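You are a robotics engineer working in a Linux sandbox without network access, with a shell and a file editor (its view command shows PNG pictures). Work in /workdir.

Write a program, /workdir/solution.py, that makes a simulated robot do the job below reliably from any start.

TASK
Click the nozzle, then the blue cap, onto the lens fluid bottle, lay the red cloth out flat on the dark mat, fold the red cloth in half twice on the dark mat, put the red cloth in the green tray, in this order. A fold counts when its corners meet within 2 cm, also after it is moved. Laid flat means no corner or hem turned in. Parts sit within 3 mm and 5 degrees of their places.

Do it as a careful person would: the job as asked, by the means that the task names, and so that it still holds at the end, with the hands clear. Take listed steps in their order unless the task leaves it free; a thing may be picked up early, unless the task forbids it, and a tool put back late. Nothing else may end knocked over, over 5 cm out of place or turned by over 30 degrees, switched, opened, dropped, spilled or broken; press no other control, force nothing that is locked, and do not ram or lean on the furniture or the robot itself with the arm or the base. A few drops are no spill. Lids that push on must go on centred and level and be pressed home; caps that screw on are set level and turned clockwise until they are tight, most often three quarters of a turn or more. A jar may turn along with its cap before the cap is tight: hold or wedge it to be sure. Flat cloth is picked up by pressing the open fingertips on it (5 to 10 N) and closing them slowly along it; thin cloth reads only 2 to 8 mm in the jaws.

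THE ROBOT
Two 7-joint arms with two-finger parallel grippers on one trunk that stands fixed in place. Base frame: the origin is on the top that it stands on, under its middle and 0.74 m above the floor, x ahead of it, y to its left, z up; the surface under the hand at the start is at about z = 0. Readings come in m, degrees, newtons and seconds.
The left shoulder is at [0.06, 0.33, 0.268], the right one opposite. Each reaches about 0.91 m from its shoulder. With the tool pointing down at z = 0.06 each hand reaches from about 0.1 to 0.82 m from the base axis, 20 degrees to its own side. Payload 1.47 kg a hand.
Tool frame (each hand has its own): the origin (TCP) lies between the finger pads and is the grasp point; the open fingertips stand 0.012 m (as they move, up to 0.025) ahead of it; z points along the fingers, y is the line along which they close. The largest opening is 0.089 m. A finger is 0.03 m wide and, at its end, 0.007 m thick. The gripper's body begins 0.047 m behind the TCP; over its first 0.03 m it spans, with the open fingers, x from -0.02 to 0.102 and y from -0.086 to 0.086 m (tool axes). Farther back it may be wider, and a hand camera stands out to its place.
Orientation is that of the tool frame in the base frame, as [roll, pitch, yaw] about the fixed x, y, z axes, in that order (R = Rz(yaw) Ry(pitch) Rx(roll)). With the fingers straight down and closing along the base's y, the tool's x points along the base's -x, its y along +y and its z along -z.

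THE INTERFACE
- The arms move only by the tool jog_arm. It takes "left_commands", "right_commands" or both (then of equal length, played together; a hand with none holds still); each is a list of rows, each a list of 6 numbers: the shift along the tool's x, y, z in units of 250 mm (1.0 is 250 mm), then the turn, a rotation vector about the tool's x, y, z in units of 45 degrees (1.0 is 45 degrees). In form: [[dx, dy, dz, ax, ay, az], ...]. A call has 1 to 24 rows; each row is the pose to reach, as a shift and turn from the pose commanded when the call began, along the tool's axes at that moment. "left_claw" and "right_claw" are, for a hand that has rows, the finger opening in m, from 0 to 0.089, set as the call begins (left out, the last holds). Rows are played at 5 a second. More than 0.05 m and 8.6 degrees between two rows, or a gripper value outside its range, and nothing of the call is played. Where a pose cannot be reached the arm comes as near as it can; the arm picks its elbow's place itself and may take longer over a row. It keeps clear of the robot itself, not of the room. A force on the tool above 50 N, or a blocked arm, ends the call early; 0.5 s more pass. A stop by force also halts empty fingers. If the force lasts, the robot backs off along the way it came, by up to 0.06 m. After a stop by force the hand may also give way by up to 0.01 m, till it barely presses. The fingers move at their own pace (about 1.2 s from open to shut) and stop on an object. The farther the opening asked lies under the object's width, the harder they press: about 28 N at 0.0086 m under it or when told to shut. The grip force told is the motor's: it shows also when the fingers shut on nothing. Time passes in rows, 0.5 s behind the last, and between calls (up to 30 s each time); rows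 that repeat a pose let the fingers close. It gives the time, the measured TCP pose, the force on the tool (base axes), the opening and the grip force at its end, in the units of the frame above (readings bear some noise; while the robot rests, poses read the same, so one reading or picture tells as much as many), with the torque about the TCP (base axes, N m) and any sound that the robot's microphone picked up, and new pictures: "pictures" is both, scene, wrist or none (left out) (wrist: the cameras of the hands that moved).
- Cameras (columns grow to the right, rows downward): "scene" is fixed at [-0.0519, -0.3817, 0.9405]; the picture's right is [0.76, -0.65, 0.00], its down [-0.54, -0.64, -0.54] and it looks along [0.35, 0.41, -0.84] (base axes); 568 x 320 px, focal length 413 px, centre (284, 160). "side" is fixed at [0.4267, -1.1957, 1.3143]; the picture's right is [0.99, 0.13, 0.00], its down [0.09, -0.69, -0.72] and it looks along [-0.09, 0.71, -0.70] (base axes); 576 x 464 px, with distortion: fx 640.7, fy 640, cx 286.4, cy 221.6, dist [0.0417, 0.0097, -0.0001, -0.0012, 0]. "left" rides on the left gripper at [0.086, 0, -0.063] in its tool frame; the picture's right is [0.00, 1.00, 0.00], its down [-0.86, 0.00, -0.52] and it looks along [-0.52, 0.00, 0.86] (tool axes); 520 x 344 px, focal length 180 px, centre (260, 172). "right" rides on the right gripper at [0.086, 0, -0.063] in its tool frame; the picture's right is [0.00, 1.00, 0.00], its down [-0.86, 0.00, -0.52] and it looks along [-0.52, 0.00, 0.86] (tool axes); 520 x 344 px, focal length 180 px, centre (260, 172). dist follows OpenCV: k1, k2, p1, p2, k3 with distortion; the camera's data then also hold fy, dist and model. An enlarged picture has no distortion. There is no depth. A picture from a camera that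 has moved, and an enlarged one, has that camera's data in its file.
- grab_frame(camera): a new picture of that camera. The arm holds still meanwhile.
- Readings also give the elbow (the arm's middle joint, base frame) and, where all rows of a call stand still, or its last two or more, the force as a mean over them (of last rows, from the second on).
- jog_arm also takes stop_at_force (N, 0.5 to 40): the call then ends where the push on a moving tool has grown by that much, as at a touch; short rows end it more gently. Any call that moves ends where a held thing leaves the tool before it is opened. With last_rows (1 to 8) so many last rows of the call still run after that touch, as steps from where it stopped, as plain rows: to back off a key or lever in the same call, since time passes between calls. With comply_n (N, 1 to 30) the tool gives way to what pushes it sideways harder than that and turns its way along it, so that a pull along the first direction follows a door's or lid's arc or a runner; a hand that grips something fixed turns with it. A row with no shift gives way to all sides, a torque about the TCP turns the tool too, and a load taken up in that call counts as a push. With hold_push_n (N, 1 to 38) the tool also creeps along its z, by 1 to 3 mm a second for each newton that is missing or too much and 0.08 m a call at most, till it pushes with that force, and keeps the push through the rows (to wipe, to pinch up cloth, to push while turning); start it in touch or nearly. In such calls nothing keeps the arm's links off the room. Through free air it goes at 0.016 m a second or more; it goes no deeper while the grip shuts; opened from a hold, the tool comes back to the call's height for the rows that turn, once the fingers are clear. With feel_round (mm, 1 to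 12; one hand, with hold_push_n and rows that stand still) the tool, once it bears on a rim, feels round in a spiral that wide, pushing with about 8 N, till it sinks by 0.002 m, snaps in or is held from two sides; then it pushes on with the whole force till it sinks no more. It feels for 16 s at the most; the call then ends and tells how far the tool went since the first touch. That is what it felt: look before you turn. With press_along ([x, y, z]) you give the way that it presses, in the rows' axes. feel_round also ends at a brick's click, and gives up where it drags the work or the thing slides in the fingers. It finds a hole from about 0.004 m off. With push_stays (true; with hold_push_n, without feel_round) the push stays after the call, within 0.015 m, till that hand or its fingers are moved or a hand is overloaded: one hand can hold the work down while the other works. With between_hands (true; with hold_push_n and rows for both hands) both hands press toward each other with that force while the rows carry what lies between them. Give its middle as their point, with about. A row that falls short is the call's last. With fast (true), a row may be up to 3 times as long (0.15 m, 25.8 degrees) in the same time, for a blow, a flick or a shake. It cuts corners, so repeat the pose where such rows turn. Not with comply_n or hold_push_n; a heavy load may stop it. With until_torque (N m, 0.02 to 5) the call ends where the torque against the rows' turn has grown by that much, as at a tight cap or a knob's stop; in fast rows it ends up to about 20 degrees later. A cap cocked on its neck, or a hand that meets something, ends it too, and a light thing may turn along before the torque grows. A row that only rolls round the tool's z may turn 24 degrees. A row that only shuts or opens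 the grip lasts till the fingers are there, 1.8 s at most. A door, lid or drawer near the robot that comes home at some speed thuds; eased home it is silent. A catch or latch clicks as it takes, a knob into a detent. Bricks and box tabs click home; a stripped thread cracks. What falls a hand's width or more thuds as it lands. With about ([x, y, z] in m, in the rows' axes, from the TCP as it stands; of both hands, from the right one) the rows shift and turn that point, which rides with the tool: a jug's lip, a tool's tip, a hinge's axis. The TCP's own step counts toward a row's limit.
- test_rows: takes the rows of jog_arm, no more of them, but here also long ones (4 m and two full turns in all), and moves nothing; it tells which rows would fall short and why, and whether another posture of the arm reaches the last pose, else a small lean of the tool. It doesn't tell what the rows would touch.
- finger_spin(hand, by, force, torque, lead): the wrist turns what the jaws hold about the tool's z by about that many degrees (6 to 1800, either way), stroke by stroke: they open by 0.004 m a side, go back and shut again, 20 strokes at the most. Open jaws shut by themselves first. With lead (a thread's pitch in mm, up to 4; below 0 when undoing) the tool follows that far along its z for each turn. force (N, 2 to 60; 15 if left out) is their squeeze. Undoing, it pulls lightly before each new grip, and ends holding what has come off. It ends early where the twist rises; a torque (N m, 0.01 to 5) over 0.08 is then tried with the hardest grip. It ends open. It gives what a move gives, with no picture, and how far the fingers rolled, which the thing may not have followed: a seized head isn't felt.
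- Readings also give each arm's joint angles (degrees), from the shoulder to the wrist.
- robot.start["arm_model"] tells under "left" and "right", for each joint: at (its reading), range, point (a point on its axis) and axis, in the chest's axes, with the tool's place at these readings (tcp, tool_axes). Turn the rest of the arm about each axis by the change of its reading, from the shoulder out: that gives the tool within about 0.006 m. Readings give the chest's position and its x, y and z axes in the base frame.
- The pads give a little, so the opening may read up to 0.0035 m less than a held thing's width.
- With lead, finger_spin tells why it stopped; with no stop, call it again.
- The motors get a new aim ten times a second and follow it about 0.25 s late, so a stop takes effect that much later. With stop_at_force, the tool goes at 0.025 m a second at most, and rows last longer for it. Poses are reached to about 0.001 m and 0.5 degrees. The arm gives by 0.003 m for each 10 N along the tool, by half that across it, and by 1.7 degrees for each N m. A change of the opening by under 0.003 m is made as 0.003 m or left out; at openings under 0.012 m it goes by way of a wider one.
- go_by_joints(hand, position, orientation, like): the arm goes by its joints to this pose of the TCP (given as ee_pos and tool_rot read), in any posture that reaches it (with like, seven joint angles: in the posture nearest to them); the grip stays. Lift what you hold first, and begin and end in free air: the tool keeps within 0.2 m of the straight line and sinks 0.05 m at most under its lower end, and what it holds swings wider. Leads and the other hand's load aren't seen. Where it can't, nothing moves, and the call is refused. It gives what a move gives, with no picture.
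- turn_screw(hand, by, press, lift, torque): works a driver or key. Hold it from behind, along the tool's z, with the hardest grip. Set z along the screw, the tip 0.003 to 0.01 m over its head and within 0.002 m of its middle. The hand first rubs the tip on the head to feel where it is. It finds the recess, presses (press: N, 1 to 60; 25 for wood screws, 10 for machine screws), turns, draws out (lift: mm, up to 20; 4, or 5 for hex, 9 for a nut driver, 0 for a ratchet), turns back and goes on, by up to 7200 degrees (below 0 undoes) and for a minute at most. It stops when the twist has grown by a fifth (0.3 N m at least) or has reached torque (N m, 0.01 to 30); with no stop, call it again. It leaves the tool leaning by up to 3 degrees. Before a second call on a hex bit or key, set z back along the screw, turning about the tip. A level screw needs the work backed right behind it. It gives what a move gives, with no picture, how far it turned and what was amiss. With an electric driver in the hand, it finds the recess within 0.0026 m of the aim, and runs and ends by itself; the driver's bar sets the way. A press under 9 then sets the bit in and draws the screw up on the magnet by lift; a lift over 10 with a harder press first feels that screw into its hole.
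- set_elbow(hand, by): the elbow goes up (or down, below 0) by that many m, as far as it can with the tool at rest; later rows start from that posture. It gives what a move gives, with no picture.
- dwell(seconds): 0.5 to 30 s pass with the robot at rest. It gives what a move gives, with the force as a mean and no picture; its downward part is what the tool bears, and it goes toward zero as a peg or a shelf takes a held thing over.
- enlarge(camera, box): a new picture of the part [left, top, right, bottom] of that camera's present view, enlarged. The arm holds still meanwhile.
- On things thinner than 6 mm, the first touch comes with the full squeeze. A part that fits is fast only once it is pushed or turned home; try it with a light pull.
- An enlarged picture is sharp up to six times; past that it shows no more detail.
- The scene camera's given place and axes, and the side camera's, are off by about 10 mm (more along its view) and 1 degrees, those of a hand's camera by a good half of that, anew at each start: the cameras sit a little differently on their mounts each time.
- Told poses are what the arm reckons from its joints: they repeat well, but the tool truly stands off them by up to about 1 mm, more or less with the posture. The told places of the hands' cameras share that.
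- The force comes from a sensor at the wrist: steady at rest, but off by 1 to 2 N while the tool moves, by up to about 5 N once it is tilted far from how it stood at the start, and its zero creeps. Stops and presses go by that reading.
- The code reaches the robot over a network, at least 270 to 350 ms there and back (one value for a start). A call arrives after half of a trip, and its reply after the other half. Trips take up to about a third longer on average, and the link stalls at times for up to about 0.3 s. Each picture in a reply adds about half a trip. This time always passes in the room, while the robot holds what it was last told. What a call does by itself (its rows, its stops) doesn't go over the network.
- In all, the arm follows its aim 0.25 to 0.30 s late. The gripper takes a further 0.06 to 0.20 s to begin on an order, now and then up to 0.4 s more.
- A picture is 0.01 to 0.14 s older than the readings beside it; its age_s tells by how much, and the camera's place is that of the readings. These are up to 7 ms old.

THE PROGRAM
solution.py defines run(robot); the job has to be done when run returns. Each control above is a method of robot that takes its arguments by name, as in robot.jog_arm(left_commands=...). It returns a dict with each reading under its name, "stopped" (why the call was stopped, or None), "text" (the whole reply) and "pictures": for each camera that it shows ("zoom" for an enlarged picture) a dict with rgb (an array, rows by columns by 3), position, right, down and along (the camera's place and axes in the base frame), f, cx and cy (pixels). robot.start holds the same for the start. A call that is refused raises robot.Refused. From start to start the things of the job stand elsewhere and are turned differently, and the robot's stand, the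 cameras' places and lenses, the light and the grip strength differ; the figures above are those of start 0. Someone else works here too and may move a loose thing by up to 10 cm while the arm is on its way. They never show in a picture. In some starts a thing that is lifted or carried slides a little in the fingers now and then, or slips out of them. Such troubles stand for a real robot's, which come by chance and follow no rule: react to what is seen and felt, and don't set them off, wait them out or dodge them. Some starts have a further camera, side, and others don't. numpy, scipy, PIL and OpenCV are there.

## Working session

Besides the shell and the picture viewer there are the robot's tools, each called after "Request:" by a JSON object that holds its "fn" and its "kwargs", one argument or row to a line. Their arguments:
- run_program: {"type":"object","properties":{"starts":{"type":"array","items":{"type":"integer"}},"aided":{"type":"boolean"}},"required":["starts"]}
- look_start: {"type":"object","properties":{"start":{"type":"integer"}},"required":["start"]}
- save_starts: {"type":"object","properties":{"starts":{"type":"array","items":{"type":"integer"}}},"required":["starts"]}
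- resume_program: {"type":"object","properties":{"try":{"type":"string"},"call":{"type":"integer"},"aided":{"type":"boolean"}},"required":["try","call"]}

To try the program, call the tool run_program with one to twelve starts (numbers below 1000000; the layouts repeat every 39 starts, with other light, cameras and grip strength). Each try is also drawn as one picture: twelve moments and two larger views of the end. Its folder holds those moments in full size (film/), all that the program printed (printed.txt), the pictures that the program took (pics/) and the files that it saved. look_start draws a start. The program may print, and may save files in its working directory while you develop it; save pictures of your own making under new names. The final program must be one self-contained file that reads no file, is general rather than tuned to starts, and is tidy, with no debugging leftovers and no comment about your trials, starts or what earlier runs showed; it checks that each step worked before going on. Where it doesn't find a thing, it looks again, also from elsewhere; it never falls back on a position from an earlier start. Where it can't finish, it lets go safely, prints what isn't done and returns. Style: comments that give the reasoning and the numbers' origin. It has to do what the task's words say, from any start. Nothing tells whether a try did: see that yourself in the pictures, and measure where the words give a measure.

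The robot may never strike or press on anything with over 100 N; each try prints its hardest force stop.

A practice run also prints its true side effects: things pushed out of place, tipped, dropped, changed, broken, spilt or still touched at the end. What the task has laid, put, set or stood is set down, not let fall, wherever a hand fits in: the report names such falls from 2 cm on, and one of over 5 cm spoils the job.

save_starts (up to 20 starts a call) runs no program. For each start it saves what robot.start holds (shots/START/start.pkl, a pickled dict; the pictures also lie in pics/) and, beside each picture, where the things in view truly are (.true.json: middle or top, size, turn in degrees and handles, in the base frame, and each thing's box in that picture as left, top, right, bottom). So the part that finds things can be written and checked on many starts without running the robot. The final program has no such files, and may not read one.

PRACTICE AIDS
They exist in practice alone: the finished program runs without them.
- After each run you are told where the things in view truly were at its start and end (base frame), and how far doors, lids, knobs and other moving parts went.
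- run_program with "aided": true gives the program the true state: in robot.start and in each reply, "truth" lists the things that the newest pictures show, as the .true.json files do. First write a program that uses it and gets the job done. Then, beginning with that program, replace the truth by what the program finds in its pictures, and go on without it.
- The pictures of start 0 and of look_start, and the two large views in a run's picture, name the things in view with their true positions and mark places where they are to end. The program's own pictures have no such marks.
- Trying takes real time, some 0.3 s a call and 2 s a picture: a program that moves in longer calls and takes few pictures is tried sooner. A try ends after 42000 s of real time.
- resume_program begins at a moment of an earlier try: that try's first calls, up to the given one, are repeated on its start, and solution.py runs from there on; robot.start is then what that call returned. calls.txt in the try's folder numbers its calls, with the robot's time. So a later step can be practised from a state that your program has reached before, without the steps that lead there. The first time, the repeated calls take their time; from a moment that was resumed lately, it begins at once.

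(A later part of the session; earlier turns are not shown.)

```bash
cd /workdir && cat dev/fold.py
```

```text
# Where a packet is laid: its middle, the azimuth toward its held corner, the hand's last tilt and the floor's height.
Place = collections.namedtuple("Place", "middle course tilt floor")


class Folder(ClothWork):
    """Folds the flat cloth twice and takes it to the tray.

    Each fold pinches the middle line at both ends and lifts it: the halves then hang face to face,
    corner on corner, and are drawn down onto the mat together.
    """

    def __init__(self, bench):
        super().__init__(bench)
        self.loose = []     # where the cloth's own corners lie while it is folded
        self.lays = 0       # how often the packet has been laid down

    @staticmethod
    def fold_path(grips, ridge, end, tilt):
        """Two-hand poses that lift a pinched ridge, turn it to an azimuth and lay it down at `end`.

        Where the layers bend out of the jaws, the upper one takes the shorter way and so sticks out
        behind. In the end the fingers are therefore tilted back, which lessens that bend.
        """
        way, turn, middle = heading(ridge - 90), wrap(ridge - bearing(grips)), midpoint(grips)
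        hang = [swung(grips, middle + (end - way * 0.235 - middle) * t, 0.178, turn * t) for t in np.linspace(0, 1, 5)]
        # The cloth lies 6 mm thick at its bend, and fingers that have bitten deeper need room too.
        low = 0.006 + (FINGERTIP - grips["right"].z) * np.cos(np.radians(tilt))
        # The ridge's distance before its last place, and its height; the halves hang 0.148 m under it.
        steps = ((0.235, 0.165), (0.225, 0.132), (0.16, 0.112), (0.065, low + 0.026), (0.022, low + 0.002))
        lay = [swung(grips, end - way * before, height, turn, tilt * (before < 0.1)) for before, height in steps]
        # Going on a little with the jaws ajar, the rear finger brushes the ridge down.
        return hang, lay, {hand: pose.but(xy=pose.xy + way * 0.037, z=pose.z + 0.004) for hand, pose in lay[-1].items()}

    def lay_fold(self, grips, ridge, end, tilt):
        bench, way = self.bench, heading(ridge - 90)
        hang, lay, brush = self.fold_path(grips, ridge, end, tilt)
        self.carry(hang + lay[:1], speed=0.1, turn=28, rest=3)
        offsets(self, "hung", way)  #DEV
        self.carry(lay[1:], speed=0.12, turn=30, rest=1)
        offsets(self, "laid", way)  #DEV
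        bench.stay(HANDS, 2, claw=0.022)
        bench.move(by_hand([brush, carried(brush, midpoint(brush), 0.09)]), speed=0.08)
        bench.move(above(carried(hang[-1], midpoint(brush) - way * 0.04, CLEAR)))
        offsets(self, "released", way)  #DEV
        self.room.things["cloth"] = end - way * SIDE / 4
        return way

    def strip_places(self):
        """Ridge azimuths and places for the first fold that keep the strip on the mat and free, best first."""
        mat, places = self.room.mat, []
        # The strip is left aslant, so that for the second fold the hands stand side by side.
        for ridge in (105, 115, 125, 133):
            for middle in mat.middle + np.mgrid[-0.04:0.09:0.02, -0.09:0.08:0.02].reshape(2, -1).T:
                strip = Rectangle(middle, ridge, (SIDE, SIDE / 2))
                rim = np.linspace(strip.corners(), np.roll(strip.corners(), 1, axis=0), 6)
                if mat.outside(rim).max() < -0.015 and self.room.tray.outside(rim).min() > 0.025 \
                        and strip.outside(self.room.things["bottle"]) > 0.06:
                    places.append((dist(middle, (0.41, 0.14)) + abs(ridge - 125) / 300, ridge, middle))
        return [(ridge, middle + heading(ridge - 90) * SIDE / 4) for _, ridge, middle in sorted(places, key=lambda p: p[0])]

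    def plan_strip(self, shape, tilt):
        """Grips, ridge azimuth and place for the first fold, or None."""
        grips = []
        for side in range(4):
            start, end = shape.middle_line(side)
            across = unit(end - start)
            ends = (end - across * 0.015, start + across * 0.015)
            for flips in ((0, 180), (180, 180), (0, 0), (180, 0)):
                poses = {hand: astride(hand, xy, azimuth(across) + flip) for hand, xy, flip in zip(HANDS, ends, flips)}
                if abs(wrap(azimuth(across) - 115)) < 70 and self.grip_room(poses) > 0.002:
                    grips.append(poses)
        for ridge, end in self.strip_places():
            for poses in sorted(grips, key=lambda poses: abs(wrap(bearing(poses) - ridge))):
                hang, lay, brush = self.fold_path(poses, ridge, end, tilt)
                if all(self.path_room([step]) > 0.001 for step in (brush, lay[0], lay[2], hang[0])):
                    return poses, ridge, end
        return None

    def fold_once(self, shape):
        """Fold the flat cloth to a strip; returns the direction of its closed edge, or None."""
        for tilt in (35, 20, 0):
            plan = self.plan_strip(shape, tilt)
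            if plan is not None:
                break
        else:
            return None
        poses, ridge, end = plan
        LOG("FOLD1", ridge, end, round(bearing(poses)), "tilt", tilt); sort_corners(self, shape, poses)  #DEV
        mark(self, [p.xy for p in poses.values()], "fold1")  #DEV
        if not self.take_ridge(poses, 0.0, 7):
            return None
        self.room.ridge = float(np.clip(min(map(self.bench.opening, HANDS)), 0.0018, 0.0024))
        self.carry([carried(poses, midpoint(poses), 0.10)], speed=0.1, rest=1)
        return self.lay_fold(carried(poses, midpoint(poses), FINGERTIP, wider=0.003), ridge, end, tilt)

    def take_ridge(self, poses, least, push):
        """Pinch until each of these hands holds a ridge that is at least so thick.

        From 6 mm on, a piece of cloth is wedged flat across the jaws. The hands try again on the very
        spot, where the cloth has a crease by then; a new look would only add another beside it.
        """
        bench = self.bench
        self.hover(poses)
        for _ in range(4):
            self.set_on(poses, RIDGE)
            bench.stay(poses, 3, hold_push_n=push)
            self.draw_in(poses, push)
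            if len(self.shut(poses)) < len(poses):
                push = min(push + 4, 15)
            elif all(least < bench.opening(hand) < 0.006 for hand in poses):
                return True
            self.let_out(poses, opening=RIDGE + 0.004)
        self.withdraw(poses)
        return False

    def packet_path(self, grip, place):
        """Poses that lift the cloth by its middle, take it to a place and lay it down there, that point ahead."""
        (hand,), way, middle = grip, heading(place.course), midpoint(upright(grip))
        turn, end = wrap(place.course + 90 - bearing(grip)), place.middle + way * 0.088
        # The ridge slopes as it rises, until the corners hang nearly straight under the fingers. Every
        # other time it slopes less, so that a new try doesn't repeat the last one.
        slope = 30 if self.lays % 2 else 40
        hang = [swung(grip, middle, height, slope=slope * share) for height, share in ((0.026, 0.45), (0.045, 0.9))] \
            + [swung(grip, middle + (end - way * 0.28 - middle) * t, 0.222, turn * t, slope=slope) for t in (0, 0.5, 1)]
        # The distance before the last place, the height (the corners hang 0.19 m under the fingers), and
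        # how far the hand has come round to lay the ridge level.
        steps = ((0.268, 0.185, 0), (0.198, 0.16, 0), (0.068, 0.055, 0.5), (0, 0.014, 1))
        lay = [swung(grip, end - way * before, place.floor + height, turn - 45 * share, place.tilt * share, slope * (1 - share))
               for before, height, share in steps]
        brush = lay[-1][hand].but(xy=lay[-1][hand].xy + heading(place.course - 45) * 0.022, z=lay[-1][hand].z + 0.002)
        return [[{hand: self.room.off_wall(hand, step[hand])} for step in part] for part in (hang, lay, [{hand: brush}])]

    def places_on_mat(self):
        """Places for the packet on the mat, best first: near the tray and heading for it."""
        mat, tray, options = self.room.mat, self.room.tray, []
        for course in range(-45, 1, 15):
            for middle in mat.middle + np.mgrid[-0.06:0.13:0.03, -0.12:0.1:0.03].reshape(2, -1).T:
                corners = Rectangle(middle, course + 45, (SIDE / 2, SIDE / 2)).corners()
                if mat.outside(corners).max() < -0.015 and tray.outside(corners).min() > 0.05:
                    cost = abs(wrap(azimuth(tray.middle - middle) - course)) + 100 * dist(middle, tray.middle)
                    options += [(cost - tilt, Place(middle, course, tilt, 0.0)) for tilt in (35, 20)]
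        return [place for _, place in sorted(options, key=lambda option: option[0])]

    def places_in_tray(self):
        """Places for the packet in the tray, best first: square with it, a little back to leave the fingers room."""
        tray, options = self.room.tray, []
        for course, tilt in itertools.product(range(-90, 1, 5), (35, 20, 5)):
            middle = tray.middle - heading(course) * 0.004 - heading(course - 45) * 0.012
            options.append((abs(wrap(course + 45 - tray.yaw, 90)) - tilt / 2, Place(middle, course, tilt, 0.004)))
        return [place for _, place in sorted(options, key=lambda option: option[0])]

    def plan_packet(self, grips, places):
        """The first of these places that one of these grips has room for, and that grip; else the pair with most room."""
        options = []
        for place, grip in itertools.product(places, grips):
            hang, lay, brush = self.packet_path(grip, place)
            # The hanging cloth reaches 0.11 m to either side of the fingers; it must pass the bottle and the arm's post.
            run = np.linspace(place.middle - heading(place.course) * 0.2, place.middle - heading(place.course) * 0.06, 6)
            room = min(np.linalg.norm(run - self.room.things["bottle"], axis=1).min() - 0.125, arm_radius("left", run[0]) - 0.21)
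            if room > -0.02:
                room = min(room, self.grip_room(grip), *(self.room.margin({**self.bench.parking, **step}) for step in hang + lay + brush))
            options.append((room, grip, place))
            if room > (-0.003 if place.floor else 0.002):
                break
        room, grip, place = max(options, key=lambda option: option[0])
        LOG("PACKET room %.3f" % room, place, "yaw", [round(p.yaw) for p in grip.values()], "tray %.0f" % wrap(place.course + 45 - self.room.tray.yaw, 90))  #DEV
        if room < -0.008:
            raise Setback("the hand has no room to lay the packet down")
        return grip, place

    def lay_packet(self, grip, place):
        """Hang the cloth from the hand that holds its middle and lay it down; returns the direction of the second fold."""
        bench = self.bench
        hang, lay, (brush,) = self.packet_path(grip, place)
        self.carry(hang, speed=0.1, turn=25, rest=3)
        lag(self, grip, "hung", place.course + 90)  #DEV
        self.carry(lay, speed=0.12, turn=30, rest=1)
        bench.stay(grip, 2, claw=0.022)
        bench.move(by_hand([brush, carried(brush, midpoint(brush), 0.09)]), speed=0.08)
        bench.move(above(carried(upright(brush), place.middle, CLEAR)))
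        lag(self, grip, "free", place.course + 90)  #DEV
        self.room.things["cloth"] = place.middle
        self.lays += 1
        return heading(place.course - 45)

    def fold_again(self, shape, closed):
        """Fold the strip to a packet; returns the direction of the new fold, or None if the grip was poor.

        Only the middle of the strip's closed edge is held, which is the middle of the whole cloth. All four
        corners are equally far from it, so they hang together, and both layers sag alike.
        """
        hem, edge = shape.middle_line(self.closed_side(shape, closed))
        across = unit(edge - hem)
        grip, place = self.plan_packet([{"left": astride("left", edge - across * 0.012, azimuth(across))}], self.places_on_mat())
        mark(self, [p.xy for p in grip.values()], "fold2"); sort_corners(self, shape, grip)  #DEV
        # A ridge of both layers reads 2.8 mm or more; with a light push they slide together.
        return self.lay_packet(grip, place) if self.take_ridge(grip, 0.0026, 5) else None

    def move_packet(self, shape, front, hand, places):
        """Take a packet up by the corner at which it was held and lay it down anew; returns its front."""
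        corner = max(shape.corners, key=lambda corner: corner @ (front + left_of(front)))
        front = unit(np.diff(shape.lane(self.closed_side(shape, front), 0.5), axis=0)[0])
        start = corner - left_of(front) * 0.017 - front * 0.05
        xy = start + front * (shape.span(start, start + front)[1] - 0.017)
        grips = [{hand: self.room.off_wall(hand, astride(hand, xy, azimuth(front) + turn))} for turn in (90, -90)]
        mark(self, [xy], "move")  #DEV
        try:
            grip, place = self.plan_packet(grips, places)
            if self.scoop(hand, tipped(grip[hand], -front * 10, 0), front):
                return self.lay_packet(grip, place)
        except Setback as setback:
            print("Trying again:", setback)
        return front

    def scoop(self, hand, shut, front):
        """Take all layers at a closed edge. One finger stands off the cloth and scoops the edge up against the other."""
        bench, opening = self.bench, 0.03
        pose = shut.but(xy=shut.xy + front * (opening - 0.0055) / 2)
        self.hover({hand: pose})
        self.set_on({hand: pose}, opening, 0.018)
        bench.stay([hand], 2, hold_push_n=4)
        for share in (0.5, 1.0):
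            bench.move({hand: pose.toward(shut, share).but(z=bench.aim[hand].z)},
                       rest=1, hold_push_n=4, claw=opening - share * (opening - 0.0055))
        held = self.shut([hand])
        if not held:
            self.unpinch([hand])
        return bool(held)

    def view_strip(self, closed):
        shape = self.view(tag="strip")
        self.loose = list(np.roll(shape.corners, -self.closed_side(shape, closed), axis=0)[2:])
        return shape

    def view_packet(self, front):
        shape = self.view(tag="packet")
        # The hems that the right hand held lie on the packet's right side, as it faces forward.
        self.loose = [min(shape.corners, key=lambda corner: corner @ (front + left_of(front)))]
        return shape

    def fold_twice(self, shape):
        """Fold the flat cloth to a packet; returns its shape and the direction of its closed edge."""
        self.loose, self.lays = [], 0
        closed = self.fold_once(shape)
        if closed is None:
            raise Setback("the first fold could not be picked up")
        for count in range(3):
            shape = self.view_strip(closed)
            result(self, shape, "strip" if count == 0 else "again")  #DEV
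            if not shape.is_strip():
                raise Setback("the first fold is askew")
            try:
                front = self.fold_again(shape, closed)
            except Setback as setback:
                print("Trying again:", setback)
                continue
            if front is not None:
                return self.settle(front)
        raise Setback("the strip could not be picked up")

    def settle(self, front):
        """Hang the packet and lay it on the mat anew until its corners meet; returns its shape and its front.

        The layers settle a little each time. At first much less than 2 cm is asked for, to be sure.
        """
        for count in itertools.count():
            shape = self.view_packet(front)
            result(self, shape, "packet")  #DEV
            if shape.is_packet(0.0013 * count) and self.room.mat.outside(shape.line).max() < 0:
                return shape, front
            # A packet that has fanned out isn't folded through the cloth's middle.
            if count == 5 or not shape.is_packet(0.02):
                raise Setback("the second fold is askew")
            front = self.move_packet(shape, front, "left", self.places_on_mat())

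    @staticmethod
    def closed_side(shape, front):
        return max(range(4), key=lambda side: unit(np.diff(shape.lane(side, 0.5), axis=0)[0]) @ front)

    def stow(self, shape, front):
        """Put the packet in the tray, and lay it anew until it lies there with its corners together."""
        for count in range(6):
            self.bench.find_tray()
            front = self.move_packet(shape, front, "right", self.places_in_tray())
            shape = self.view_packet(front)
            result(self, shape, "tray")  #DEV
            if self.room.tray.outside(shape.line).max() < 0.005 and shape.is_packet(0.0005 + 0.0013 * count):
                return
            if not shape.is_packet(0.02):
                break
        raise Setback("the packet has slipped on its way to the tray")
```

```bash
cd /workdir && cat dev/cloth.py && cat dev/motion.py
```

```text
# The cloth bends in lengths of about 15 mm. Fingers set this far apart raise a sharp ridge even when
# they stand 7 mm off; from 50 mm a piece may wedge flat across the jaws, and at 34 mm none rises.
RIDGE = 0.043


def midpoint(poses):
    return np.mean([pose.xy for pose in poses.values()], axis=0)


def bearing(poses):
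    """Azimuth of the line from the right hand to the left; for one hand, that of the ridge in its jaws."""
    if len(poses) == 1:
        return 45 + wrap(next(iter(poses.values())).yaw - 45, 180)
    return azimuth(poses["left"].xy - poses["right"].xy)


def width(poses):
    return dist(poses["left"].xy, poses["right"].xy)


def carried(poses, middle, z, turn=0.0, wider=0.0):
    """Two hands moved as one body: turned about their middle, which goes to a new place."""
    spin = np.array([heading(turn), left_of(heading(turn))]).T
    offsets = {hand: spin @ (pose.xy - midpoint(poses)) for hand, pose in poses.items()}
    return {hand: Pose(middle + offsets[hand] + unit(offsets[hand]) * wider / 2, z, pose.yaw + turn, spin @ pose.lean)
            for hand, pose in poses.items()}


def tipped(pose, lean, height):
    """The hand leant further about its fingertips, which go to this height."""
    leant = pose.but(lean=pose.lean + lean)
    p = np.array([*(pose.p + FINGERTIP * pose.R[:, 2])[:2], height]) - FINGERTIP * leant.R[:, 2]
    return leant.but(xy=p, z=p[2])


def upright(poses):
    """The hands stood up straight over their fingertips."""
    return {hand: pose.but(xy=pose.xy + FINGERTIP * pose.R[:2, 2], lean=(0, 0)) for hand, pose in poses.items()}


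def swung(grips, middle, height, turn=0.0, tilt=0.0, slope=0.0):
    """Hands that took hold of a ridge on the table, moved as one body by the middle of their fingertips.

    The ridge slopes down toward its right end, tilts back about its level line and turns about the vertical.
    """
    line, pivot = bearing(grips), np.append(midpoint(upright(grips)), 0)
    R = Rotation.from_euler("z", line + turn, degrees=True) * Rotation.from_euler("zyx", [-line, -slope, tilt], degrees=True)
    return {hand: Pose.from_matrix(np.append(middle, height) + R.apply(pose.p - pivot), R.as_matrix() @ pose.R, pose.yaw + turn)
            for hand, pose in grips.items()}


def eased(poses):
    """The poses, leant as far as the arms need to reach them and to keep clear of each other."""
    poses = {hand: within_reach(hand, pose) for hand, pose in poses.items()}
    if len(poses) < 2:
        return poses
    # It is the wrist of the arm that is stretched out the more that can keep back.
    hand = "right" if arm_radius("right", poses["right"].xy) > arm_radius("left", poses["left"].xy) - 0.15 else "left"
    pose, other = poses[hand], body(OTHER[hand], poses[OTHER[hand]])
    way = heading(arm_azimuth(hand, pose.xy) + (25 if hand == "right" else -10))
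    for lean in range(0, 25, 3):
        leant = tipped(pose, way * lean, pose.z + FINGERTIP * pose.R[2, 2])
        if gap(other, body(hand, leant)) > (0.008 if hand == "right" else 0.025):
            break
    return {**poses, hand: leant}


def above(poses):
    """Where hands come to their grips and leave them: high over them, and close hands 6 cm farther apart."""
    if len(poses) == 2:
        return eased(carried(poses, midpoint(poses), CLEAR, wider=np.clip(0.27 - width(poses), 0, 0.06)))
    return {hand: within_reach(hand, pose.but(z=CLEAR)) for hand, pose in poses.items()}


def by_hand(steps):
    """A list of steps, each with a pose for every hand at work, as a list of poses for each hand."""
    steps = [eased(step) for step in steps]
    return {hand: [step[hand] for step in steps] for hand in steps[0]}


def strain(poses):
    """A small cost for leaning and for wrists far from the middle of their range, in m of room."""
    return sum(np.linalg.norm(pose.lean) / 5000 + abs(pose.yaw - arm_azimuth(hand, pose.xy)) / 100000
               for hand, pose in poses.items())


class ClothWork:
    """What all work on the cloth needs: seeing it, pinching it and letting it go."""

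    def __init__(self, bench):
        self.bench, self.room = bench, bench.room
        self.trail = []

    def view(self, tag=""):
        """The cloth's shape, from above and enlarged."""
        bench, mat = self.bench, self.room.mat
        around = self.room.things["cloth"]
        for turn in (20, -25, 70, 0):
            hand = "right" if around[1] < mat.middle[1] - 0.24 else "left"
            yaw = arm_azimuth(hand, around) + (turn if hand == "left" else -turn)
            picture = bench.look(hand, around, 0.42, yaw)
            shape = find_cloth(picture, mat, around, 0.4, 0.002)
            if shape is None:
                around = mat.middle if hand == "right" else mat.middle - (0.1, 0.45)
                continue
            around = self.room.things["cloth"] = shape.middle
            if shape.whole:
                break
        if shape is None:
            raise Failed("the red cloth is nowhere in sight")
        picture = bench.close_up(hand, picture, at_height(shape.line, 0.002))
        shape = find_cloth(picture, mat, shape.middle, 0.26) or shape
        label(self, shape, picture, hand, tag)  #DEV
        return shape

    def hover(self, poses):
        """Bring the hands over their grips, first the one with the freer way; a hand with none waits aside."""
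        bench, over = self.bench, above(poses)

        def room(hand):
            return gap(body(hand, over[hand]), body(OTHER[hand], bench.aim[OTHER[hand]]))

        for hand in HANDS:
            if hand not in poses or (len(poses) == 2 and max(map(room, HANDS)) < 0.08):
                bench.park(hand)
        if not all(bench.go(hand, over[hand]) for hand in sorted(over, key=room, reverse=True)):
            raise Setback("a hand could not get over the cloth")

    def set_on(self, poses, opening, thickness=0.012):
        """Set the fingertips, opened so far, on the cloth."""
        low = {hand: pose.but(z=0.05) for hand, pose in poses.items()}
        self.bench.move(low, claw=opening, rest=1)
        if self.shortfall(low) > 0.008:
            self.withdraw(poses)
            raise Setback("a hand could not get down to the cloth")
        for hand, pose in poses.items():
            self.bench.touch(hand, pose, thickness)
        self.trail = [{hand: self.bench.aim[hand].but(z=0.05) for hand in HANDS}]

    def shortfall(self, poses):
        return max(dist(self.bench.aim[hand].p, pose.p) for hand, pose in poses.items())

    def carry(self, steps, **options):
        """Take the held cloth through these steps. If the arms can't, it goes back the way it came and is let go."""
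        self.bench.move(by_hand(steps), **options)
        off = [self.shortfall(eased(step)) for step in steps]
        if off[-1] < 0.012:
            self.trail += steps
            return
        back = [{hand: step[hand] for hand in steps[0]} for step in self.trail + steps[:int(np.argmin(off))]][::-1]
        self.bench.move(by_hand(back), speed=0.12)
        self.unpinch(list(steps[0]))
        raise Setback("the arms could not go all the way with the cloth")

    def nip(self, poses, opening, push, rows):
        """Set the open fingertips on the cloth, press for so many rows, and shut them; returns the hands that hold it."""
        self.set_on(poses, opening)
        if rows:
            self.bench.stay(poses, rows, hold_push_n=push)
        self.bench.stay(poses, 2, hold_push_n=push, claw=0.0055)
        return self.shut(poses)

    def pinch(self, poses, layered=False):
        """Pinch up the cloth under each hand; returns the hands that hold it.

        A hand that gets nothing tries once more: wider, firmer and a little farther in. Where the
        cloth lies in layers, a hand tries until it has the top one alone; a firm push favours that.
        """
        held = self.nip(poses, 0.045, 6, 0)
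        empty = {hand: pose.but(xy=pose.xy + 0.007 * unit(self.room.things["cloth"] - pose.xy))
                 for hand, pose in poses.items() if hand not in held}
        if empty:
            self.nip(empty, 0.06, 9, 2)
        for _ in range(4 * layered):
            thick = {hand: pose for hand, pose in poses.items()
                     if not 0.0006 < self.bench.opening(hand) < 1.12 * self.room.ridge}
            if thick:
                self.let_out(thick, opening=0.049)
                self.nip(thick, 0.045, 12, 3)
        return self.holding(poses)

    def draw_in(self, poses, push, steps=3, start=RIDGE, stop=0.0055):
        """Close the fingers in steps along the cloth, under a push that has built up before."""
        for opening in np.linspace(start, stop, steps + 1)[1:]:
            self.bench.move({hand: pose.but(z=self.bench.aim[hand].z) for hand, pose in poses.items()},
                            rest=1, hold_push_n=push, claw=opening)

    def shut(self, hands):
        self.bench.stay(hands, claw=0.0)
        self.bench.shift(hands, up=0.02, speed=0.1, rest=1)
        LOG("PINCH", [(h, self.bench.opening(h), self.bench.reading[h + "_grasp_force"]) for h in hands])  #DEV
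        return self.holding(hands)

    def holding(self, hands):
        # One layer of cloth reads about 1 mm in the jaws.
        return [hand for hand in hands if self.bench.opening(hand) > 0.0006]

    def let_out(self, hands, way=(0.0, 0.0), opening=0.055):
        """Open under a light push, the rear finger standing still: that draws the ridge out flat again."""
        bench, goals = self.bench, {}
        bench.move({hand: bench.aim[hand].but(z=FINGERTIP + 0.005) for hand in hands}, speed=0.1)
        bench.stay(hands, 2, hold_push_n=5)
        for hand in hands:
            pose = bench.aim[hand]
            jaws = heading(pose.yaw + 90)
            goals[hand] = pose.but(xy=pose.xy + jaws * 0.45 * opening * np.clip(1.6 * jaws @ way, -1, 1))
        bench.move(goals, speed=0.03, rest=2, claw=opening, hold_push_n=5)

    def unpinch(self, hands, way=(0.0, 0.0)):
        self.let_out(hands, way)
        self.withdraw(hands)

    def withdraw(self, hands):
        self.bench.shift(hands, up=0.04, speed=0.1)
        self.bench.move(above({hand: self.bench.aim[hand] for hand in hands}), claw=OPEN)

    def grip_room(self, poses):
        """The least room that the hands have at these grips and on their way down; a hand with none waits aside."""
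        waiting = self.bench.parking
        room = self.room.margin({**waiting, **poses})
        return min(room, self.room.margin({**waiting, **above(poses)}) + 0.005) if room > -0.01 else room

    def path_room(self, steps):
        """The least room that the hands, and the cloth that hangs between them, have along a path."""
        room = []
        for step in steps:
            line = np.linspace(step["left"].xy, step["right"].xy, 12)
            near = np.linalg.norm(line - self.room.things["bottle"], axis=1).min()
            room += [self.room.margin(eased(step)), near - 0.05 if step["left"].z < 0.35 else 1]
        return min(room)
import collections
import itertools
import re

import cv2
import numpy as np
from scipy import ndimage, optimize
from scipy.spatial.transform import Rotation

HANDS = ("left", "right")
OTHER = {"left": "right", "right": "left"}
SHOULDER = {"left": np.array([0.06, 0.33, 0.268]), "right": np.array([0.06, -0.33, 0.268])}
ROW_TIME = 0.2      # rows are played at 5 a second
MAX_ROWS = 24       # rows in one call
OPEN = 0.089        # largest opening of the jaws


class Failed(Exception):
    """A step did not work; the message says which."""


class Setback(Exception):
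    """A move on the cloth went amiss; the hands are free again, and it can be tried anew."""


def unit(v):
    v = np.asarray(v, float)
    return v / max(np.linalg.norm(v), 1e-12)


def dist(a, b):
    return float(np.linalg.norm(np.subtract(a, b)))


def azimuth(v):
    return float(np.degrees(np.arctan2(v[1], v[0])))


def heading(degrees):
    return np.array([np.cos(np.radians(degrees)), np.sin(np.radians(degrees))])


def left_of(v):
    return np.array([-v[1], v[0]])


def wrap(degrees, period=360.0):
    return (degrees + period / 2) % period - period / 2


class Pose:
    """A pose of the tool: the TCP, the azimuth of the camera's side (yaw), and a lean.

    The yaw is not wrapped, so it also says which way round the wrist has to turn. The lean is a
    level vector, in degrees, toward which the fingers point away from straight down.
    """

    def __init__(self, xy, z, yaw, lean=(0.0, 0.0)):
        self.p = np.array([xy[0], xy[1], z], float)
        self.yaw = float(yaw)
        self.lean = np.array(lean, float)

    @property
    def xy(self):
        return self.p[:2]

    @property
    def z(self):
        return self.p[2]

    @property
    def R(self):
        tip = Rotation.from_rotvec([self.lean[1], -self.lean[0], 0.0], degrees=True)
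        return (tip * Rotation.from_euler("xyz", [180, 0, self.yaw], degrees=True)).as_matrix()

    @staticmethod
    def from_matrix(p, R, yaw_near):
        lean = unit(R[:2, 2]) * np.degrees(np.arccos(np.clip(-R[2, 2], -1, 1)))
        upright = Rotation.from_rotvec([-lean[1], lean[0], 0.0], degrees=True).as_matrix() @ R
        return Pose(p, p[2], yaw_near + wrap(azimuth(upright[:, 0]) - yaw_near), lean)

    def but(self, xy=None, z=None, yaw=None, lean=None):
        return Pose(self.xy if xy is None else xy, self.z if z is None else z,
                    self.yaw if yaw is None else yaw, self.lean if lean is None else lean)

    def toward(self, other, t):
        p = self.p + (other.p - self.p) * t
        return Pose(p, p[2], self.yaw + (other.yaw - self.yaw) * t,
                    self.lean + (other.lean - self.lean) * t)


def arm_azimuth(hand, xy):
    return azimuth(np.asarray(xy)[:2] - SHOULDER[hand][:2])


def arm_radius(hand, xy):
    return dist(np.asarray(xy)[:2], SHOULDER[hand][:2])


def wrist_yaw(hand, xy, yaw, period=360.0):
    """The equal of this yaw that leaves the last joint nearest the middle of its range."""
    middle = arm_azimuth(hand, xy)
    return middle + wrap(yaw - middle, period)


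def stretch(hand, pose):
    """Distance from shoulder to wrist centre (arm model: 0.247 m up the tool, 0.076 m inward)."""
    along = pose.R[:, 2]
    flange = pose.p - 0.247 * along - SHOULDER[hand]
    return float(np.linalg.norm(flange - 0.076 * unit(flange - along * (flange @ along))))


def within_reach(hand, pose):
    """The pose, leant outward or inward as far as the arm needs.

    By the arm model the wrist can be 0.135 to 0.649 m from the shoulder; these limits leave some bend.
    """
    outward = heading(arm_azimuth(hand, pose.xy)) * (1 if stretch(hand, pose) > 0.4 else -1)
    for lean in range(0, 70, 2):
        leant = pose.but(lean=pose.lean + outward * lean)
        if 0.155 < stretch(hand, leant) < 0.62:
            break
    return leant


class Arms:
    """The robot's two arms, moved in base coordinates."""

    def __init__(self, robot):
        self.robot = robot
        self.reading = robot.start
        self.aim = {hand: self.measured(hand) for hand in HANDS}
        self.pushed = set()
        self.snaps = 0

    def note(self, reply):
        if "left_ee_pos" in reply:
            self.reading = reply
            self.snaps += reply["text"].count("snap")
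        return reply

    def measured(self, hand):
        p = np.array(self.reading[hand + "_ee_pos"], float)
        R = Rotation.from_euler("xyz", self.reading[hand + "_tool_rot"], degrees=True).as_matrix()
        # The last joint tells which turn the wrist is on; the two arms are mirror images.
        joint = self.reading[hand + "_joint angles"][6]
        return Pose.from_matrix(p, R, arm_azimuth(hand, p) + (joint if hand == "left" else -joint))

    def opening(self, hand):
        return self.reading[hand + "_grip_width"]

    def force(self, hand):
        return np.array(self.reading[hand + "_contact_force"], float)

    def rows(self, hand, poses):
        p, R = self.aim[hand].p, self.aim[hand].R
        return [[*map(float, R.T @ (pose.p - p) / 0.25),
                 *map(float, Rotation.from_matrix(R.T @ pose.R).as_rotvec(degrees=True) / 45)]
                for pose in poses]

    def play(self, paths, claw=None, **options):
        """Play equally long lists of poses, one a row. True if they were all reached."""
        first = 0
        while first < len(next(iter(paths.values()))):
            call = dict(options)
            for hand, path in paths.items():
                call[hand + "_commands"] = self.rows(hand, path[first:first + MAX_ROWS])
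                if claw is not None and first == 0:
                    call[hand + "_claw"] = float(claw)
            reply = self.note(self.robot.jog_arm(**call))
            cut = bool(reply["stopped"]) or "out of reach" in reply["text"]
            for hand, path in paths.items():
                # A held push leaves the commanded pose deeper than the tool, by an untold amount;
                # the two agree again once the tool has been moved into free air.
                last = path[first:first + MAX_ROWS][-1]
                if "hold_push_n" in options:
                    self.pushed.add(hand)
                    last = self.measured(hand)
                elif hand in self.pushed and last.z > self.aim[hand].z + 0.01:
                    self.pushed.remove(hand)
                    last = self.measured(hand)
                self.aim[hand] = self.measured(hand) if cut else last
            # The robot also tells of a lost thing when fingers merely come off one; the grips are checked afterwards.
            lost = re.search(r"row (\d+) [^:]*: the held thing left", reply["text"])
            if lost:
                rest = {hand: path[first + int(lost[1]) - 1:] for hand, path in paths.items()}
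                lead = self.paths({hand: path[0] for hand, path in rest.items()}, 0.15, 30)
                return self.play({hand: lead[hand] + rest[hand][1:] for hand in paths}, **options)
            if cut:
                return False
            first += MAX_ROWS
        return True

    def paths(self, goals, speed, turn):
        """Rows that go through poses (a pose or a list for each hand) in straight lines, the hands in step."""
        paths = {hand: [self.aim[hand]] for hand in goals}
        for leg in zip(*(goal if isinstance(goal, list) else [goal] for goal in goals.values())):
            starts = [path[-1] for path in paths.values()]
            seconds = max(max(dist(a.p, b.p) / speed, (abs(a.yaw - b.yaw) + dist(a.lean, b.lean)) / turn)
                          for a, b in zip(starts, leg))
            count = max(1, int(np.ceil(seconds / ROW_TIME)))
            for path, a, b in zip(paths.values(), starts, leg):
                path += [a.toward(b, step / count) for step in range(1, count + 1)]
        return {hand: path[1:] for hand, path in paths.items()}

    def move(self, goals, speed=0.22, turn=40.0, rest=0, **options):
        """Go through poses at so many m and degrees a second, and rest for so many rows."""
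        return self.play({hand: path + path[-1:] * rest for hand, path in self.paths(goals, speed, turn).items()}, **options)

    def can_go(self, goals):
        """Whether the robot, by its own reckoning, could go through these poses from here."""
        reply = self.robot.test_rows(**{hand + "_commands": self.rows(hand, path) for hand, path in goals.items()})
        LOG("TEST", reply["text"][:230])  #DEV
        return "would fall short" not in reply["text"]

    def swing(self, hand, pose):
        """Go through free air by the joints, to the posture with the elbow straight up.

        Left to themselves over many moves, the elbows wander outward until they meet a wall.
        """
        side = 1 if hand == "right" else -1
        bearing, radius = arm_azimuth(hand, pose.xy), arm_radius(hand, pose.xy)
        # Shoulder, elbow and wrist pitch need only be rough; these hold for a hand held high.
        like = [side * bearing, 170 * (radius - 0.47), 0, 195 - 190 * radius, 0, 75, side * (bearing - pose.yaw)]
        turn = Rotation.from_matrix(pose.R).as_euler("xyz", degrees=True)
        reply = self.note(self.robot.go_by_joints(hand=hand, position=pose.p.tolist(), orientation=turn.tolist(),
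                                                  like=[float(angle) for angle in like]))
        self.aim[hand] = self.measured(hand)
        self.pushed.discard(hand)
        return not reply["stopped"]

    def stay(self, hands, rows=1, **options):
        return self.play({hand: [self.aim[hand]] * rows for hand in hands}, **options)
```

```bash
cd /workdir && cat dev/hooks.py dev/r37.py dev/res2.py dev/r40.py; cat tools/chain.py; cat /tmp/c2.py
```

```text
# dev hooks (work with and without truth)
class Var:
    def __init__(s): s.rng=np.random.default_rng(0); s.now={}; s.k={}
    def pick(s,name,opts):
        v=opts[int(s.rng.integers(len(opts)))]; s.now[name]=v; LOG('PICK',name,v); return v
    def turn(s,name,opts):
        k=s.k[name]=s.k.get(name,s.seed)+1; s.now[name]=opts[k%len(opts)]; LOG('PICK',name,s.now[name]); OUT.append('<%s>'%'ABCDEFGH'[k%len(opts)]); return s.now[name]
V=Var(); DATA=[]; COUNT=[0]; OUT=[]; ORDER=[None,0,None]; PEEK=[0]; LASTFLAT=[0]
def spread_of(C): return max(dist(a,b) for a in C for b in C)
def aided(b): return 'red cloth' in b.robot.truth
def skip_assembly(b):
    V.seed=SEEDS.get(variant(b.robot),variant(b.robot)); V.rng=np.random.default_rng(variant(b.robot)); LOG('VARIANT',variant(b.robot))
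    if ASSEMBLE or not aided(b): return False
    b.room.things['bottle']=np.array(b.robot.truth['lens fluid bottle']['centre'][:2]); return True
def again(b): return aided(b) and b.reading['time']<AGAIN_UNTIL
def finish(b): pickle.dump(DATA,open('data.pkl','wb')); print(*OUT,'t%.0f'%b.reading['time'])
def result(w,sh,tag):
    if tag=='flat': OUT.append('| flat%d'%(COUNT[0]-LASTFLAT[0])); LOG('STAGE flat'); return
    LASTFLAT[0]=COUNT[0]; ok=sh.is_strip() if tag in('strip','again') else sh.is_packet(0); sp=-1
    if aided(w.bench): D=sorted(dist(sh.C[i],sh.C[j]) for i in range(4) for j in range(i)); sp=1000*(D[1] if tag in('strip','again') else D[-1])
    LOG('STAGE',tag,'spread %.0f'%sp,ok,'box',(sh.box*1000).round(1),'miss %.1f'%(1000*sh.missing.max())); OUT.append('%s%.0f%s'%(tag[0].upper(),sp,'' if ok else '!'))
def label(w,sh,pic,hand,tag):
    b=w.bench; COUNT[0]+=1; t=b.robot.truth.get('red cloth') or dict(own_corners=np.zeros((4,3)),lies_open=0,top_z=0); C=np.array(t['own_corners'])
    for tip in sh.tips:
        d=np.linalg.norm(C[:,:2]-tip.xy,axis=1); tip.k=int(np.argmin(d)) if d.min()<0.011 else None
    LOG('LOOK',COUNT[0],tag,'call',b.robot.n,'t',b.reading['time'],'area %.3f'%(sh.area/SIDE**2),'open',t['lies_open'],'top',t['top_z'],'sides',(sh.sides*1000).round(),'miss',(sh.missing*1000).round(),'d',[round(dist(C[i],C[j])*1000) for i,j in ((0,1),(1,2),(2,3),(3,0),(0,2),(1,3))],[(tp.k,round(tp.angle)) for tp in sh.tips],'hems',(sh.hems*1000).round())
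    DATA.append(dict(tag=tag,n=COUNT[0],pic=pic.data,mount=b.mounts[hand],truth=t,mid=sh.middle))
    im=np.ascontiguousarray(np.clip(sh.plan.rgb,0,255).astype(np.uint8)[::-1,:,::-1]); w=V; w.im=im; w.plan=sh.plan; w.name=f'v_{COUNT[0]:02d}{tag}.jpg'; sh.C=C
    for q in C: x,y=sh.plan.cell(q[:2]).astype(int); cv2.circle(im,(x,len(im)-1-y),3,(0,255,255),-1)
    cv2.putText(im,'%.2f'%(t['lies_open'] or sh.area/.296**2),(420,40),0,1.1,(255,255,255),2); cv2.imwrite(w.name,im)
    if tag=='flat' and b.reading['time']>UNTIL: raise Failed('time')
def mark(w,pts,note=''):
    w=V
    for p in pts: x,y=w.plan.cell(p).astype(int); cv2.circle(w.im,(x,len(w.im)-1-y),8,(255,255,0),2)
    cv2.putText(w.im,note,(10,505),0,1.1,(255,255,255),2); cv2.imwrite(w.name,w.im)
def sort_corners(w,sh,poses):
    if not aided(w.bench): return
    u=heading(bearing(poses)); e=-left_of(u); C=sh.C[:,:2]-midpoint(poses)
    if len(poses)==2: ORDER[0]=ORDER[2]=sorted(range(4),key=lambda k:(C[k]@u<0,C[k]@e<0)); ORDER[1]=1   # frontL backL frontR backR
    else: bottom=(ORDER[2][0],ORDER[2][2]); ORDER[0]=sorted(range(4),key=lambda k:(C[k]@e<0,(k not in bottom)==(C[k]@e>0))); ORDER[1]=2
    LOG('OFF before',ORDER[1],'e',(C[ORDER[0]]@e*1000).round().astype(int).tolist(),'u',(C[ORDER[0]]@u*1000).round().astype(int).tolist())
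def offsets(w,tag,way):
    b=w.bench
    if not aided(b): return
    b.note(b.robot.grab_frame(camera='scene')); t=b.robot.truth['red cloth']; C=np.array(t['own_corners'])[ORDER[0]]; P=C[:,:2]-(b.aim['right'].xy if tag[0]=='c' else midpoint(b.aim))
    sp=spread_of(C) if ORDER[1]==2 else max(dist(C[0],C[1]),dist(C[2],C[3]))
    LOG('OFF',tag,ORDER[1],'e',(P@way*1000).round().astype(int).tolist(),'u',(P@left_of(way)*1000).round().astype(int).tolist(),'z',(C[:,2]*1000).round().astype(int).tolist(),'top',t['top_z'],'spread',round(sp*1000))
def peek(w,tag,hand='right'):
    b=w.bench
    if not aided(b): return
    pic=b.picture(hand); pose=b.measured(hand)
    box=pose.p+np.array(list(itertools.product((0.015,),(-0.055,0.055),(-0.012,0.075))))@pose.R.T
    z=b.close_up(hand,pic,box,0); PEEK[0]+=1; cv2.imwrite(f'p_{PEEK[0]:03d}_{tag}.jpg',z.rgb[:,:,::-1])
    DATA.append(dict(tag='peek_'+tag,n=PEEK[0],pic=z.data,mount=b.mounts[hand],truth=b.robot.truth['red cloth'],pose=(pose.p,pose.R)))
SEEDS={}; ASSEMBLE=False; AGAIN_UNTIL=0; UNTIL=1e9

LAYS={'A':((0.235,0.165,0),(0.225,0.135,0),(0.16,0.115,0),(0.065,0.03,1),(0.022,0.003,1)),
      'B':((0.235,0.165,1),(0.225,0.13,1),(0.16,0.11,1),(0.065,0.03,1),(0.022,0.003,1)),
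      'C':((0.235,0.165,1.6),(0.225,0.125,1.6),(0.16,0.105,1.6),(0.065,0.03,1.35),(0.022,0.003,1)),
      'D':((0.26,0.165,1),(0.25,0.128,1),(0.15,0.118,1),(0.065,0.03,1),(0.022,0.003,1)),
      'E':((0.235,0.165,0),(0.225,0.135,0),(0.16,0.12,0),(0.145,0.11,1.6),(0.065,0.03,1.35),(0.022,0.003,1))}
TRIALS=''; V.now['lay']='B'
def lay_variant(th):
    L=LAYS['A' if th<0.01 else V.now['lay']]; return [(a,h+th*(k>=len(L)-2),t) for k,(a,h,t) in enumerate(L)]
def trial_lays(fo,poses,ridge,end,th,tilt,hang0):
    b=fo.bench
    if not (TRIALS and aided(b) and ORDER[1]==2): return hang0
    way=heading(ridge-90); keep=V.now['lay']; fo.carry(hang0,speed=0.1,turn=25,rest=2); k=V.seed%len(TRIALS)
    for name in TRIALS[k:]+TRIALS[:k]:
        V.now['lay']=name; hang,lay,brush=fo.fold_path(poses,ridge,end,th,tilt); room=fo.path_room(lay)
        if room<0 or not b.can_go(by_hand(lay)): LOG('LAY',name,'no room %.3f'%room); continue
        fo.carry(lay[:1],speed=0.1,turn=25,rest=3); offsets(fo,'h'+name,way); fo.carry(lay[1:],speed=0.12,turn=30,rest=1); offsets(fo,'l'+name,way)
        fo.carry([carried(hang[-1],end-way*0.05,0.11),carried(hang[-1],end-way*0.08,0.20),hang[-1]],speed=0.12,turn=30,rest=2)
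    V.now['lay']=keep; return hang0[-1:]
def probe_data(fo,shape,depths):
    b=fo.bench
    for corner in fo.loose:
        d=unit(corner-shape.middle); k=int(np.argmin(np.linalg.norm(shape.corners-corner,axis=1)))
        e,u=unit(shape.corners[k]-shape.corners[k-1]),unit(shape.corners[k]-shape.corners[(k+1)%4]); d=unit(e+u)
        near=shape.line[np.linalg.norm(shape.line-corner,axis=1)<0.06]; tip=np.linalg.solve(np.array([e,u]),[(near@e).max(),(near@u).max()])
        C=sorted(shape.C,key=lambda q:dist(q[:2],tip))[:4//len(fo.loose)]
        opts=[]
        for hand,flip in itertools.product(HANDS,(90,-90)):
            P=[by_fingertips(hand,tip-d*(c/1414-0.007),azimuth(d)+flip) for c in depths]
            opts.append((min(min(fo.grip_room({hand:p}) for p in P),0.01)-10*strain({hand:P[0]}),hand,P))
        room,hand,P=max(opts,key=lambda o:o[0])
        if room<-0.003: LOG('PROBE no room'); continue
        fo.hover({hand:P[0]}); b.move({hand:P[0].but(z=0.045)},claw=0.0,rest=3); out=[]
        for c,p in zip(depths,P):
            b.move({hand:p.but(z=0.04)},speed=0.08,rest=1); b.touch(hand,p); r=[c]
            for F in (0,3,8):
                b.stay([hand],4,**(dict(hold_push_n=F) if F else {})); r+=[float(round(b.measured(hand).z*1000,1)),float(round(b.force(hand)[2],1))]
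            out.append(tuple(r)); b.shift([hand],up=0.016,speed=0.08)
        LOG('PROBE',hand,'lean',P[0].lean.round(),'in',[(round(1000*(tip-q[:2])@e),round(1000*(tip-q[:2])@u)) for q in C],'z',out); fo.withdraw([hand])
def redo(b): return False
def corners(b): b.note(b.robot.grab_frame(camera='scene')); return np.array(b.robot.truth['red cloth']['own_corners'])[ORDER[0]]
RELAYS=2; FORCE=False
def lag(fo,grip,tag,line):
    b=fo.bench; hand,=grip
    if not aided(b): return
    C=corners(b); D=(C-C.mean(axis=0))*1000; f=lambda v:' '.join('%3.0f'%x for x in v); u=D[:,:2]@heading(line); tip=b.aim[hand].p+FINGERTIP*b.aim[hand].R[:,2]; o=1000*(C.mean(axis=0)-tip)
    LOG('ST %-6s way %s | u %s | z %s | OI %3.0f FB %3.0f %3.0f | ptp %2.0f spread %2.0f | at %3.0f %3.0f w %.0f'%(tag,f(D[:,:2]@heading(line-90)),f(u),f(D[:,2]),u[0]+u[3],u[1]-u[2],u[0]-u[3],np.ptp(u),1000*spread_of(C),o[:2]@heading(line),o[2],b.opening(hand)*1e4))
def trials(fo,shape,front): return shape,front
RESUME='051_start10'
def experiment(fo,closed,s):
    b=fo.bench; shape=fo.view_strip(closed); e=heading(azimuth(closed)-90)
    ORDER[2]=sorted(range(4),key=lambda k:((shape.C[k,:2]-shape.middle)@e<0,shape.C[k,2]))
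    front=fo.fold_again(shape,closed); shape=fo.view_packet(front); result(fo,shape,'packet')
    for k in range(s.get('n',1)):
        front=fo.lay_again(shape,front); shape=fo.view_packet(front); result(fo,shape,'packet')
    if s.get('tray'): fo.stow(shape,front)
import glob,os,re
def resume(robot):
    run='/workdir/runs/'+RESUME; log=open(run+'/log.txt').read()
    b=Bench(Spy(robot)); r=b.room
    l=[l for l in log.split('\n') if l.startswith('CALIB')][-1]; b.mounts=eval(l[l.index('{'):],{'array':np.array}); mid=np.array(re.findall(r'\[([^\]]*)\]',l)[0].split(),float); r.mat=Rectangle(mid,0,(.45,.5))
    l=[l for l in log.split('\n') if l.startswith('TRAY')][0]; r.tray=Rectangle(np.array(re.findall(r'\[([^\]]*)\]',l)[0].split(),float),float(l.split(']')[1].split()[0]),(.222,.222))
    b.note(b.robot.grab_frame(camera='scene')); T=b.robot.truth; s=int(run.split('start')[-1])%39
    for f in glob.glob(f'/workdir/shots/{s}/pics/*.true.json'):
        for q in json.load(open(f))['things']: T.setdefault(q['name'],q)
    r.things['bottle']=np.array(T['lens fluid bottle']['centre'][:2]); r.things['cloth']=np.array(T['red cloth']['centre'][:2])
    b.parking['left']=Pose((0.26,max(0.48,mid[1]+0.36)),0.28,10); V.seed=0
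    f=[l for l in log.split('\n') if l.startswith('FOLD1')]
    return b,heading(float(f[0].split()[1])-90)
def pop():
    L=[l for l in open('/workdir/queue.txt') if l.strip()]; open('/workdir/queue.txt','w').writelines(L[1:]); return eval('dict(%s)'%L[0]),L[0].strip()
def run(robot):
    b,closed=resume(robot); spec,text=pop(); LOG('SPEC',text); print(text); fo=Folder(b)
    try: experiment(fo,closed,spec)
    except Exception: LOG("EXC", traceback.format_exc()); print("BUG")
    finish(b)
UNTIL=1500
import numpy as np,itertools,sys
N=19; L=0.195; h=L/(N-1)
def sim(trajs,curls=(20,35,50,65,80,95),ears=(2,3),damps=(1,4),taus=(0.06,0.13),mu=0.5,B=1.6e-5):
    P=list(itertools.product(range(len(trajs)),ears,damps,taus,curls)); n=len(P); ti,ear,c,tau,curl=map(np.array,zip(*P))
    K=max(map(len,trajs)); T=np.array([list(t)+[t[-1]]*(K-len(t)) for t in trajs],float)[ti]
    w=np.maximum(np.minimum(np.arange(N)+2,N-1-np.arange(N)),0.5).astype(np.float32)
    rest=np.zeros((n,N-2),np.float32); rest[np.arange(n),N-2-ear]=np.radians(curl)
    ang=np.c_[np.zeros(n),np.cumsum(rest,1)]; z0=T[:,0,0]+1j*T[:,0,1]
    x=(z0[:,None]+np.c_[np.zeros(n),np.cumsum(-1j*h*np.exp(1j*ang),1)]).astype(np.complex64); v=0*x; dt=4e-4; ks=(np.minimum(w[1:],w[:-1])*0.35/dt**2).astype(np.float32); kb=(B*9.81*w[1:-1]/h**2).astype(np.float32)
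    hand=z0.copy(); h2=z0.copy(); Tz=T[...,0]+1j*T[...,1]; cc=c[:,None].astype(np.float32)
    for s in range(int((0.4+0.2*K+0.5)/dt)):
        t=max(s*dt-0.4,0)/0.2; k=min(int(t),K-2); f=min(t-k,1); aim=Tz[:,k]*(1-f)+Tz[:,k+1]*f
        hand+=(aim-hand)*dt/tau; vh=(hand-h2)/0.04; h2+=vh*dt
        d=np.diff(x,axis=1); l=np.abs(d); u=d/l; dv=np.diff(v,axis=1)*u.conj(); ft=(ks*(l-h+dv.real*dt*0.3))*u
        om=dv.imag/h; M=kb*(np.angle(u[:,1:]*u[:,:-1].conj())-rest+0.002*np.diff(om,axis=1)); Q=np.zeros((n,N-1),np.float32); Q[:,1:]+=M; Q[:,:-1]-=M
        ft+=1j*u*Q/h; F=np.zeros_like(x); F[:,:-1]+=ft; F[:,1:]-=ft
        v+=dt*(F/w-9.81j-(cc if t else 12)*v); v[:,0]=vh
        pen=np.maximum(-(x.imag/dt+v.imag),0); v+=1j*pen-np.clip(v.real,-mu*pen,mu*pen); x+=dt*v
    ok=((x[:,-1]-x[:,-2]).real<0)&((x[:,-3]-x[:,-4]).real<0)
    return ok.reshape(len(trajs),-1,len(curls))
if __name__=='__main__':
    E=(0.15,0.12)
    TR={'now':[(0,.222),(.006,.2),(.012,.185),(.03,.179),(.047,.172),(.065,.166),(.082,.16),(.1,.147),(.116,.133),E],
    'n25':[(0,.205),(.048,.195),(.088,.167),(.125,.135),E],
    'n25b':[(0,.20),(.05,.20),(.085,.165),(.115,.125),E],
    'f40':[(0,.205),(.08,.2),(.14,.13),E],
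    'f40b':[(0,.205),(.08,.18),(.14,.13),E],
    'f60':[(0,.205),(.12,.18),E],
    'f60b':[(0,.205),(.12,.2),(.15,.10)],
    'f1':[(0,.205),E],
    'f1h':[(0,.23),E],
    'b1':[(.05,.205),(0,.205),(.048,.195),(.088,.167),(.125,.135),E],
    'b1s':[(.05,.205),(0,.20),(.043,.175),(.08,.145),(.125,.13),E],
    'b2':[(.1,.205),(.05,.205),(0,.20),(.043,.175),(.08,.145),(.125,.13),E],
    'b2f':[(.1,.205),(.05,.205),(0,.205),(.07,.16),(.13,.13),E],
    'b1f':[(.07,.205),(0,.205),(.07,.17),(.13,.12),E],
    'b1f2':[(.07,.205),(0,.205),(.07,.14),(.13,.12),E],
    'b1f3':[(.07,.205),(0,.205),(.08,.195),(.13,.12),E]}
    ok=sim(list(TR.values()))
    for k,o in zip(TR,ok): print('%-6s'%k,o.sum(0),o.sum(1))
import sys; sys.path.insert(0,'/workdir/tools'); from chain import *
TR={}
for z0,a,(x2,z2),back in itertools.product((.205,.222),(15,25,35,45),((.15,.12),(.2,.07),(.16,.09)),(0,0.05)):
    p=(round(.145*np.cos(np.radians(a)),3),round(z0-.145*np.sin(np.radians(a)),3))
    TR[(back,z0,p,x2,z2)]=([(back,z0)] if back else [])+[(0,z0),p,(x2,z2)]
TR['now']=[(0,.222),(.006,.2),(.012,.185),(.03,.179),(.047,.172),(.065,.166),(.082,.16),(.1,.147),(.116,.133),(.15,.12)]
ok=sim(list(TR.values()),curls=(40,60,80,100,120),mu=0.35,taus=(0.06,0.18))
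for s,k,o in sorted(zip(-ok.sum((1,2)),map(str,TR),ok),key=lambda r:r[0]): print(-s,k,o.sum(0),o.sum(1))
```

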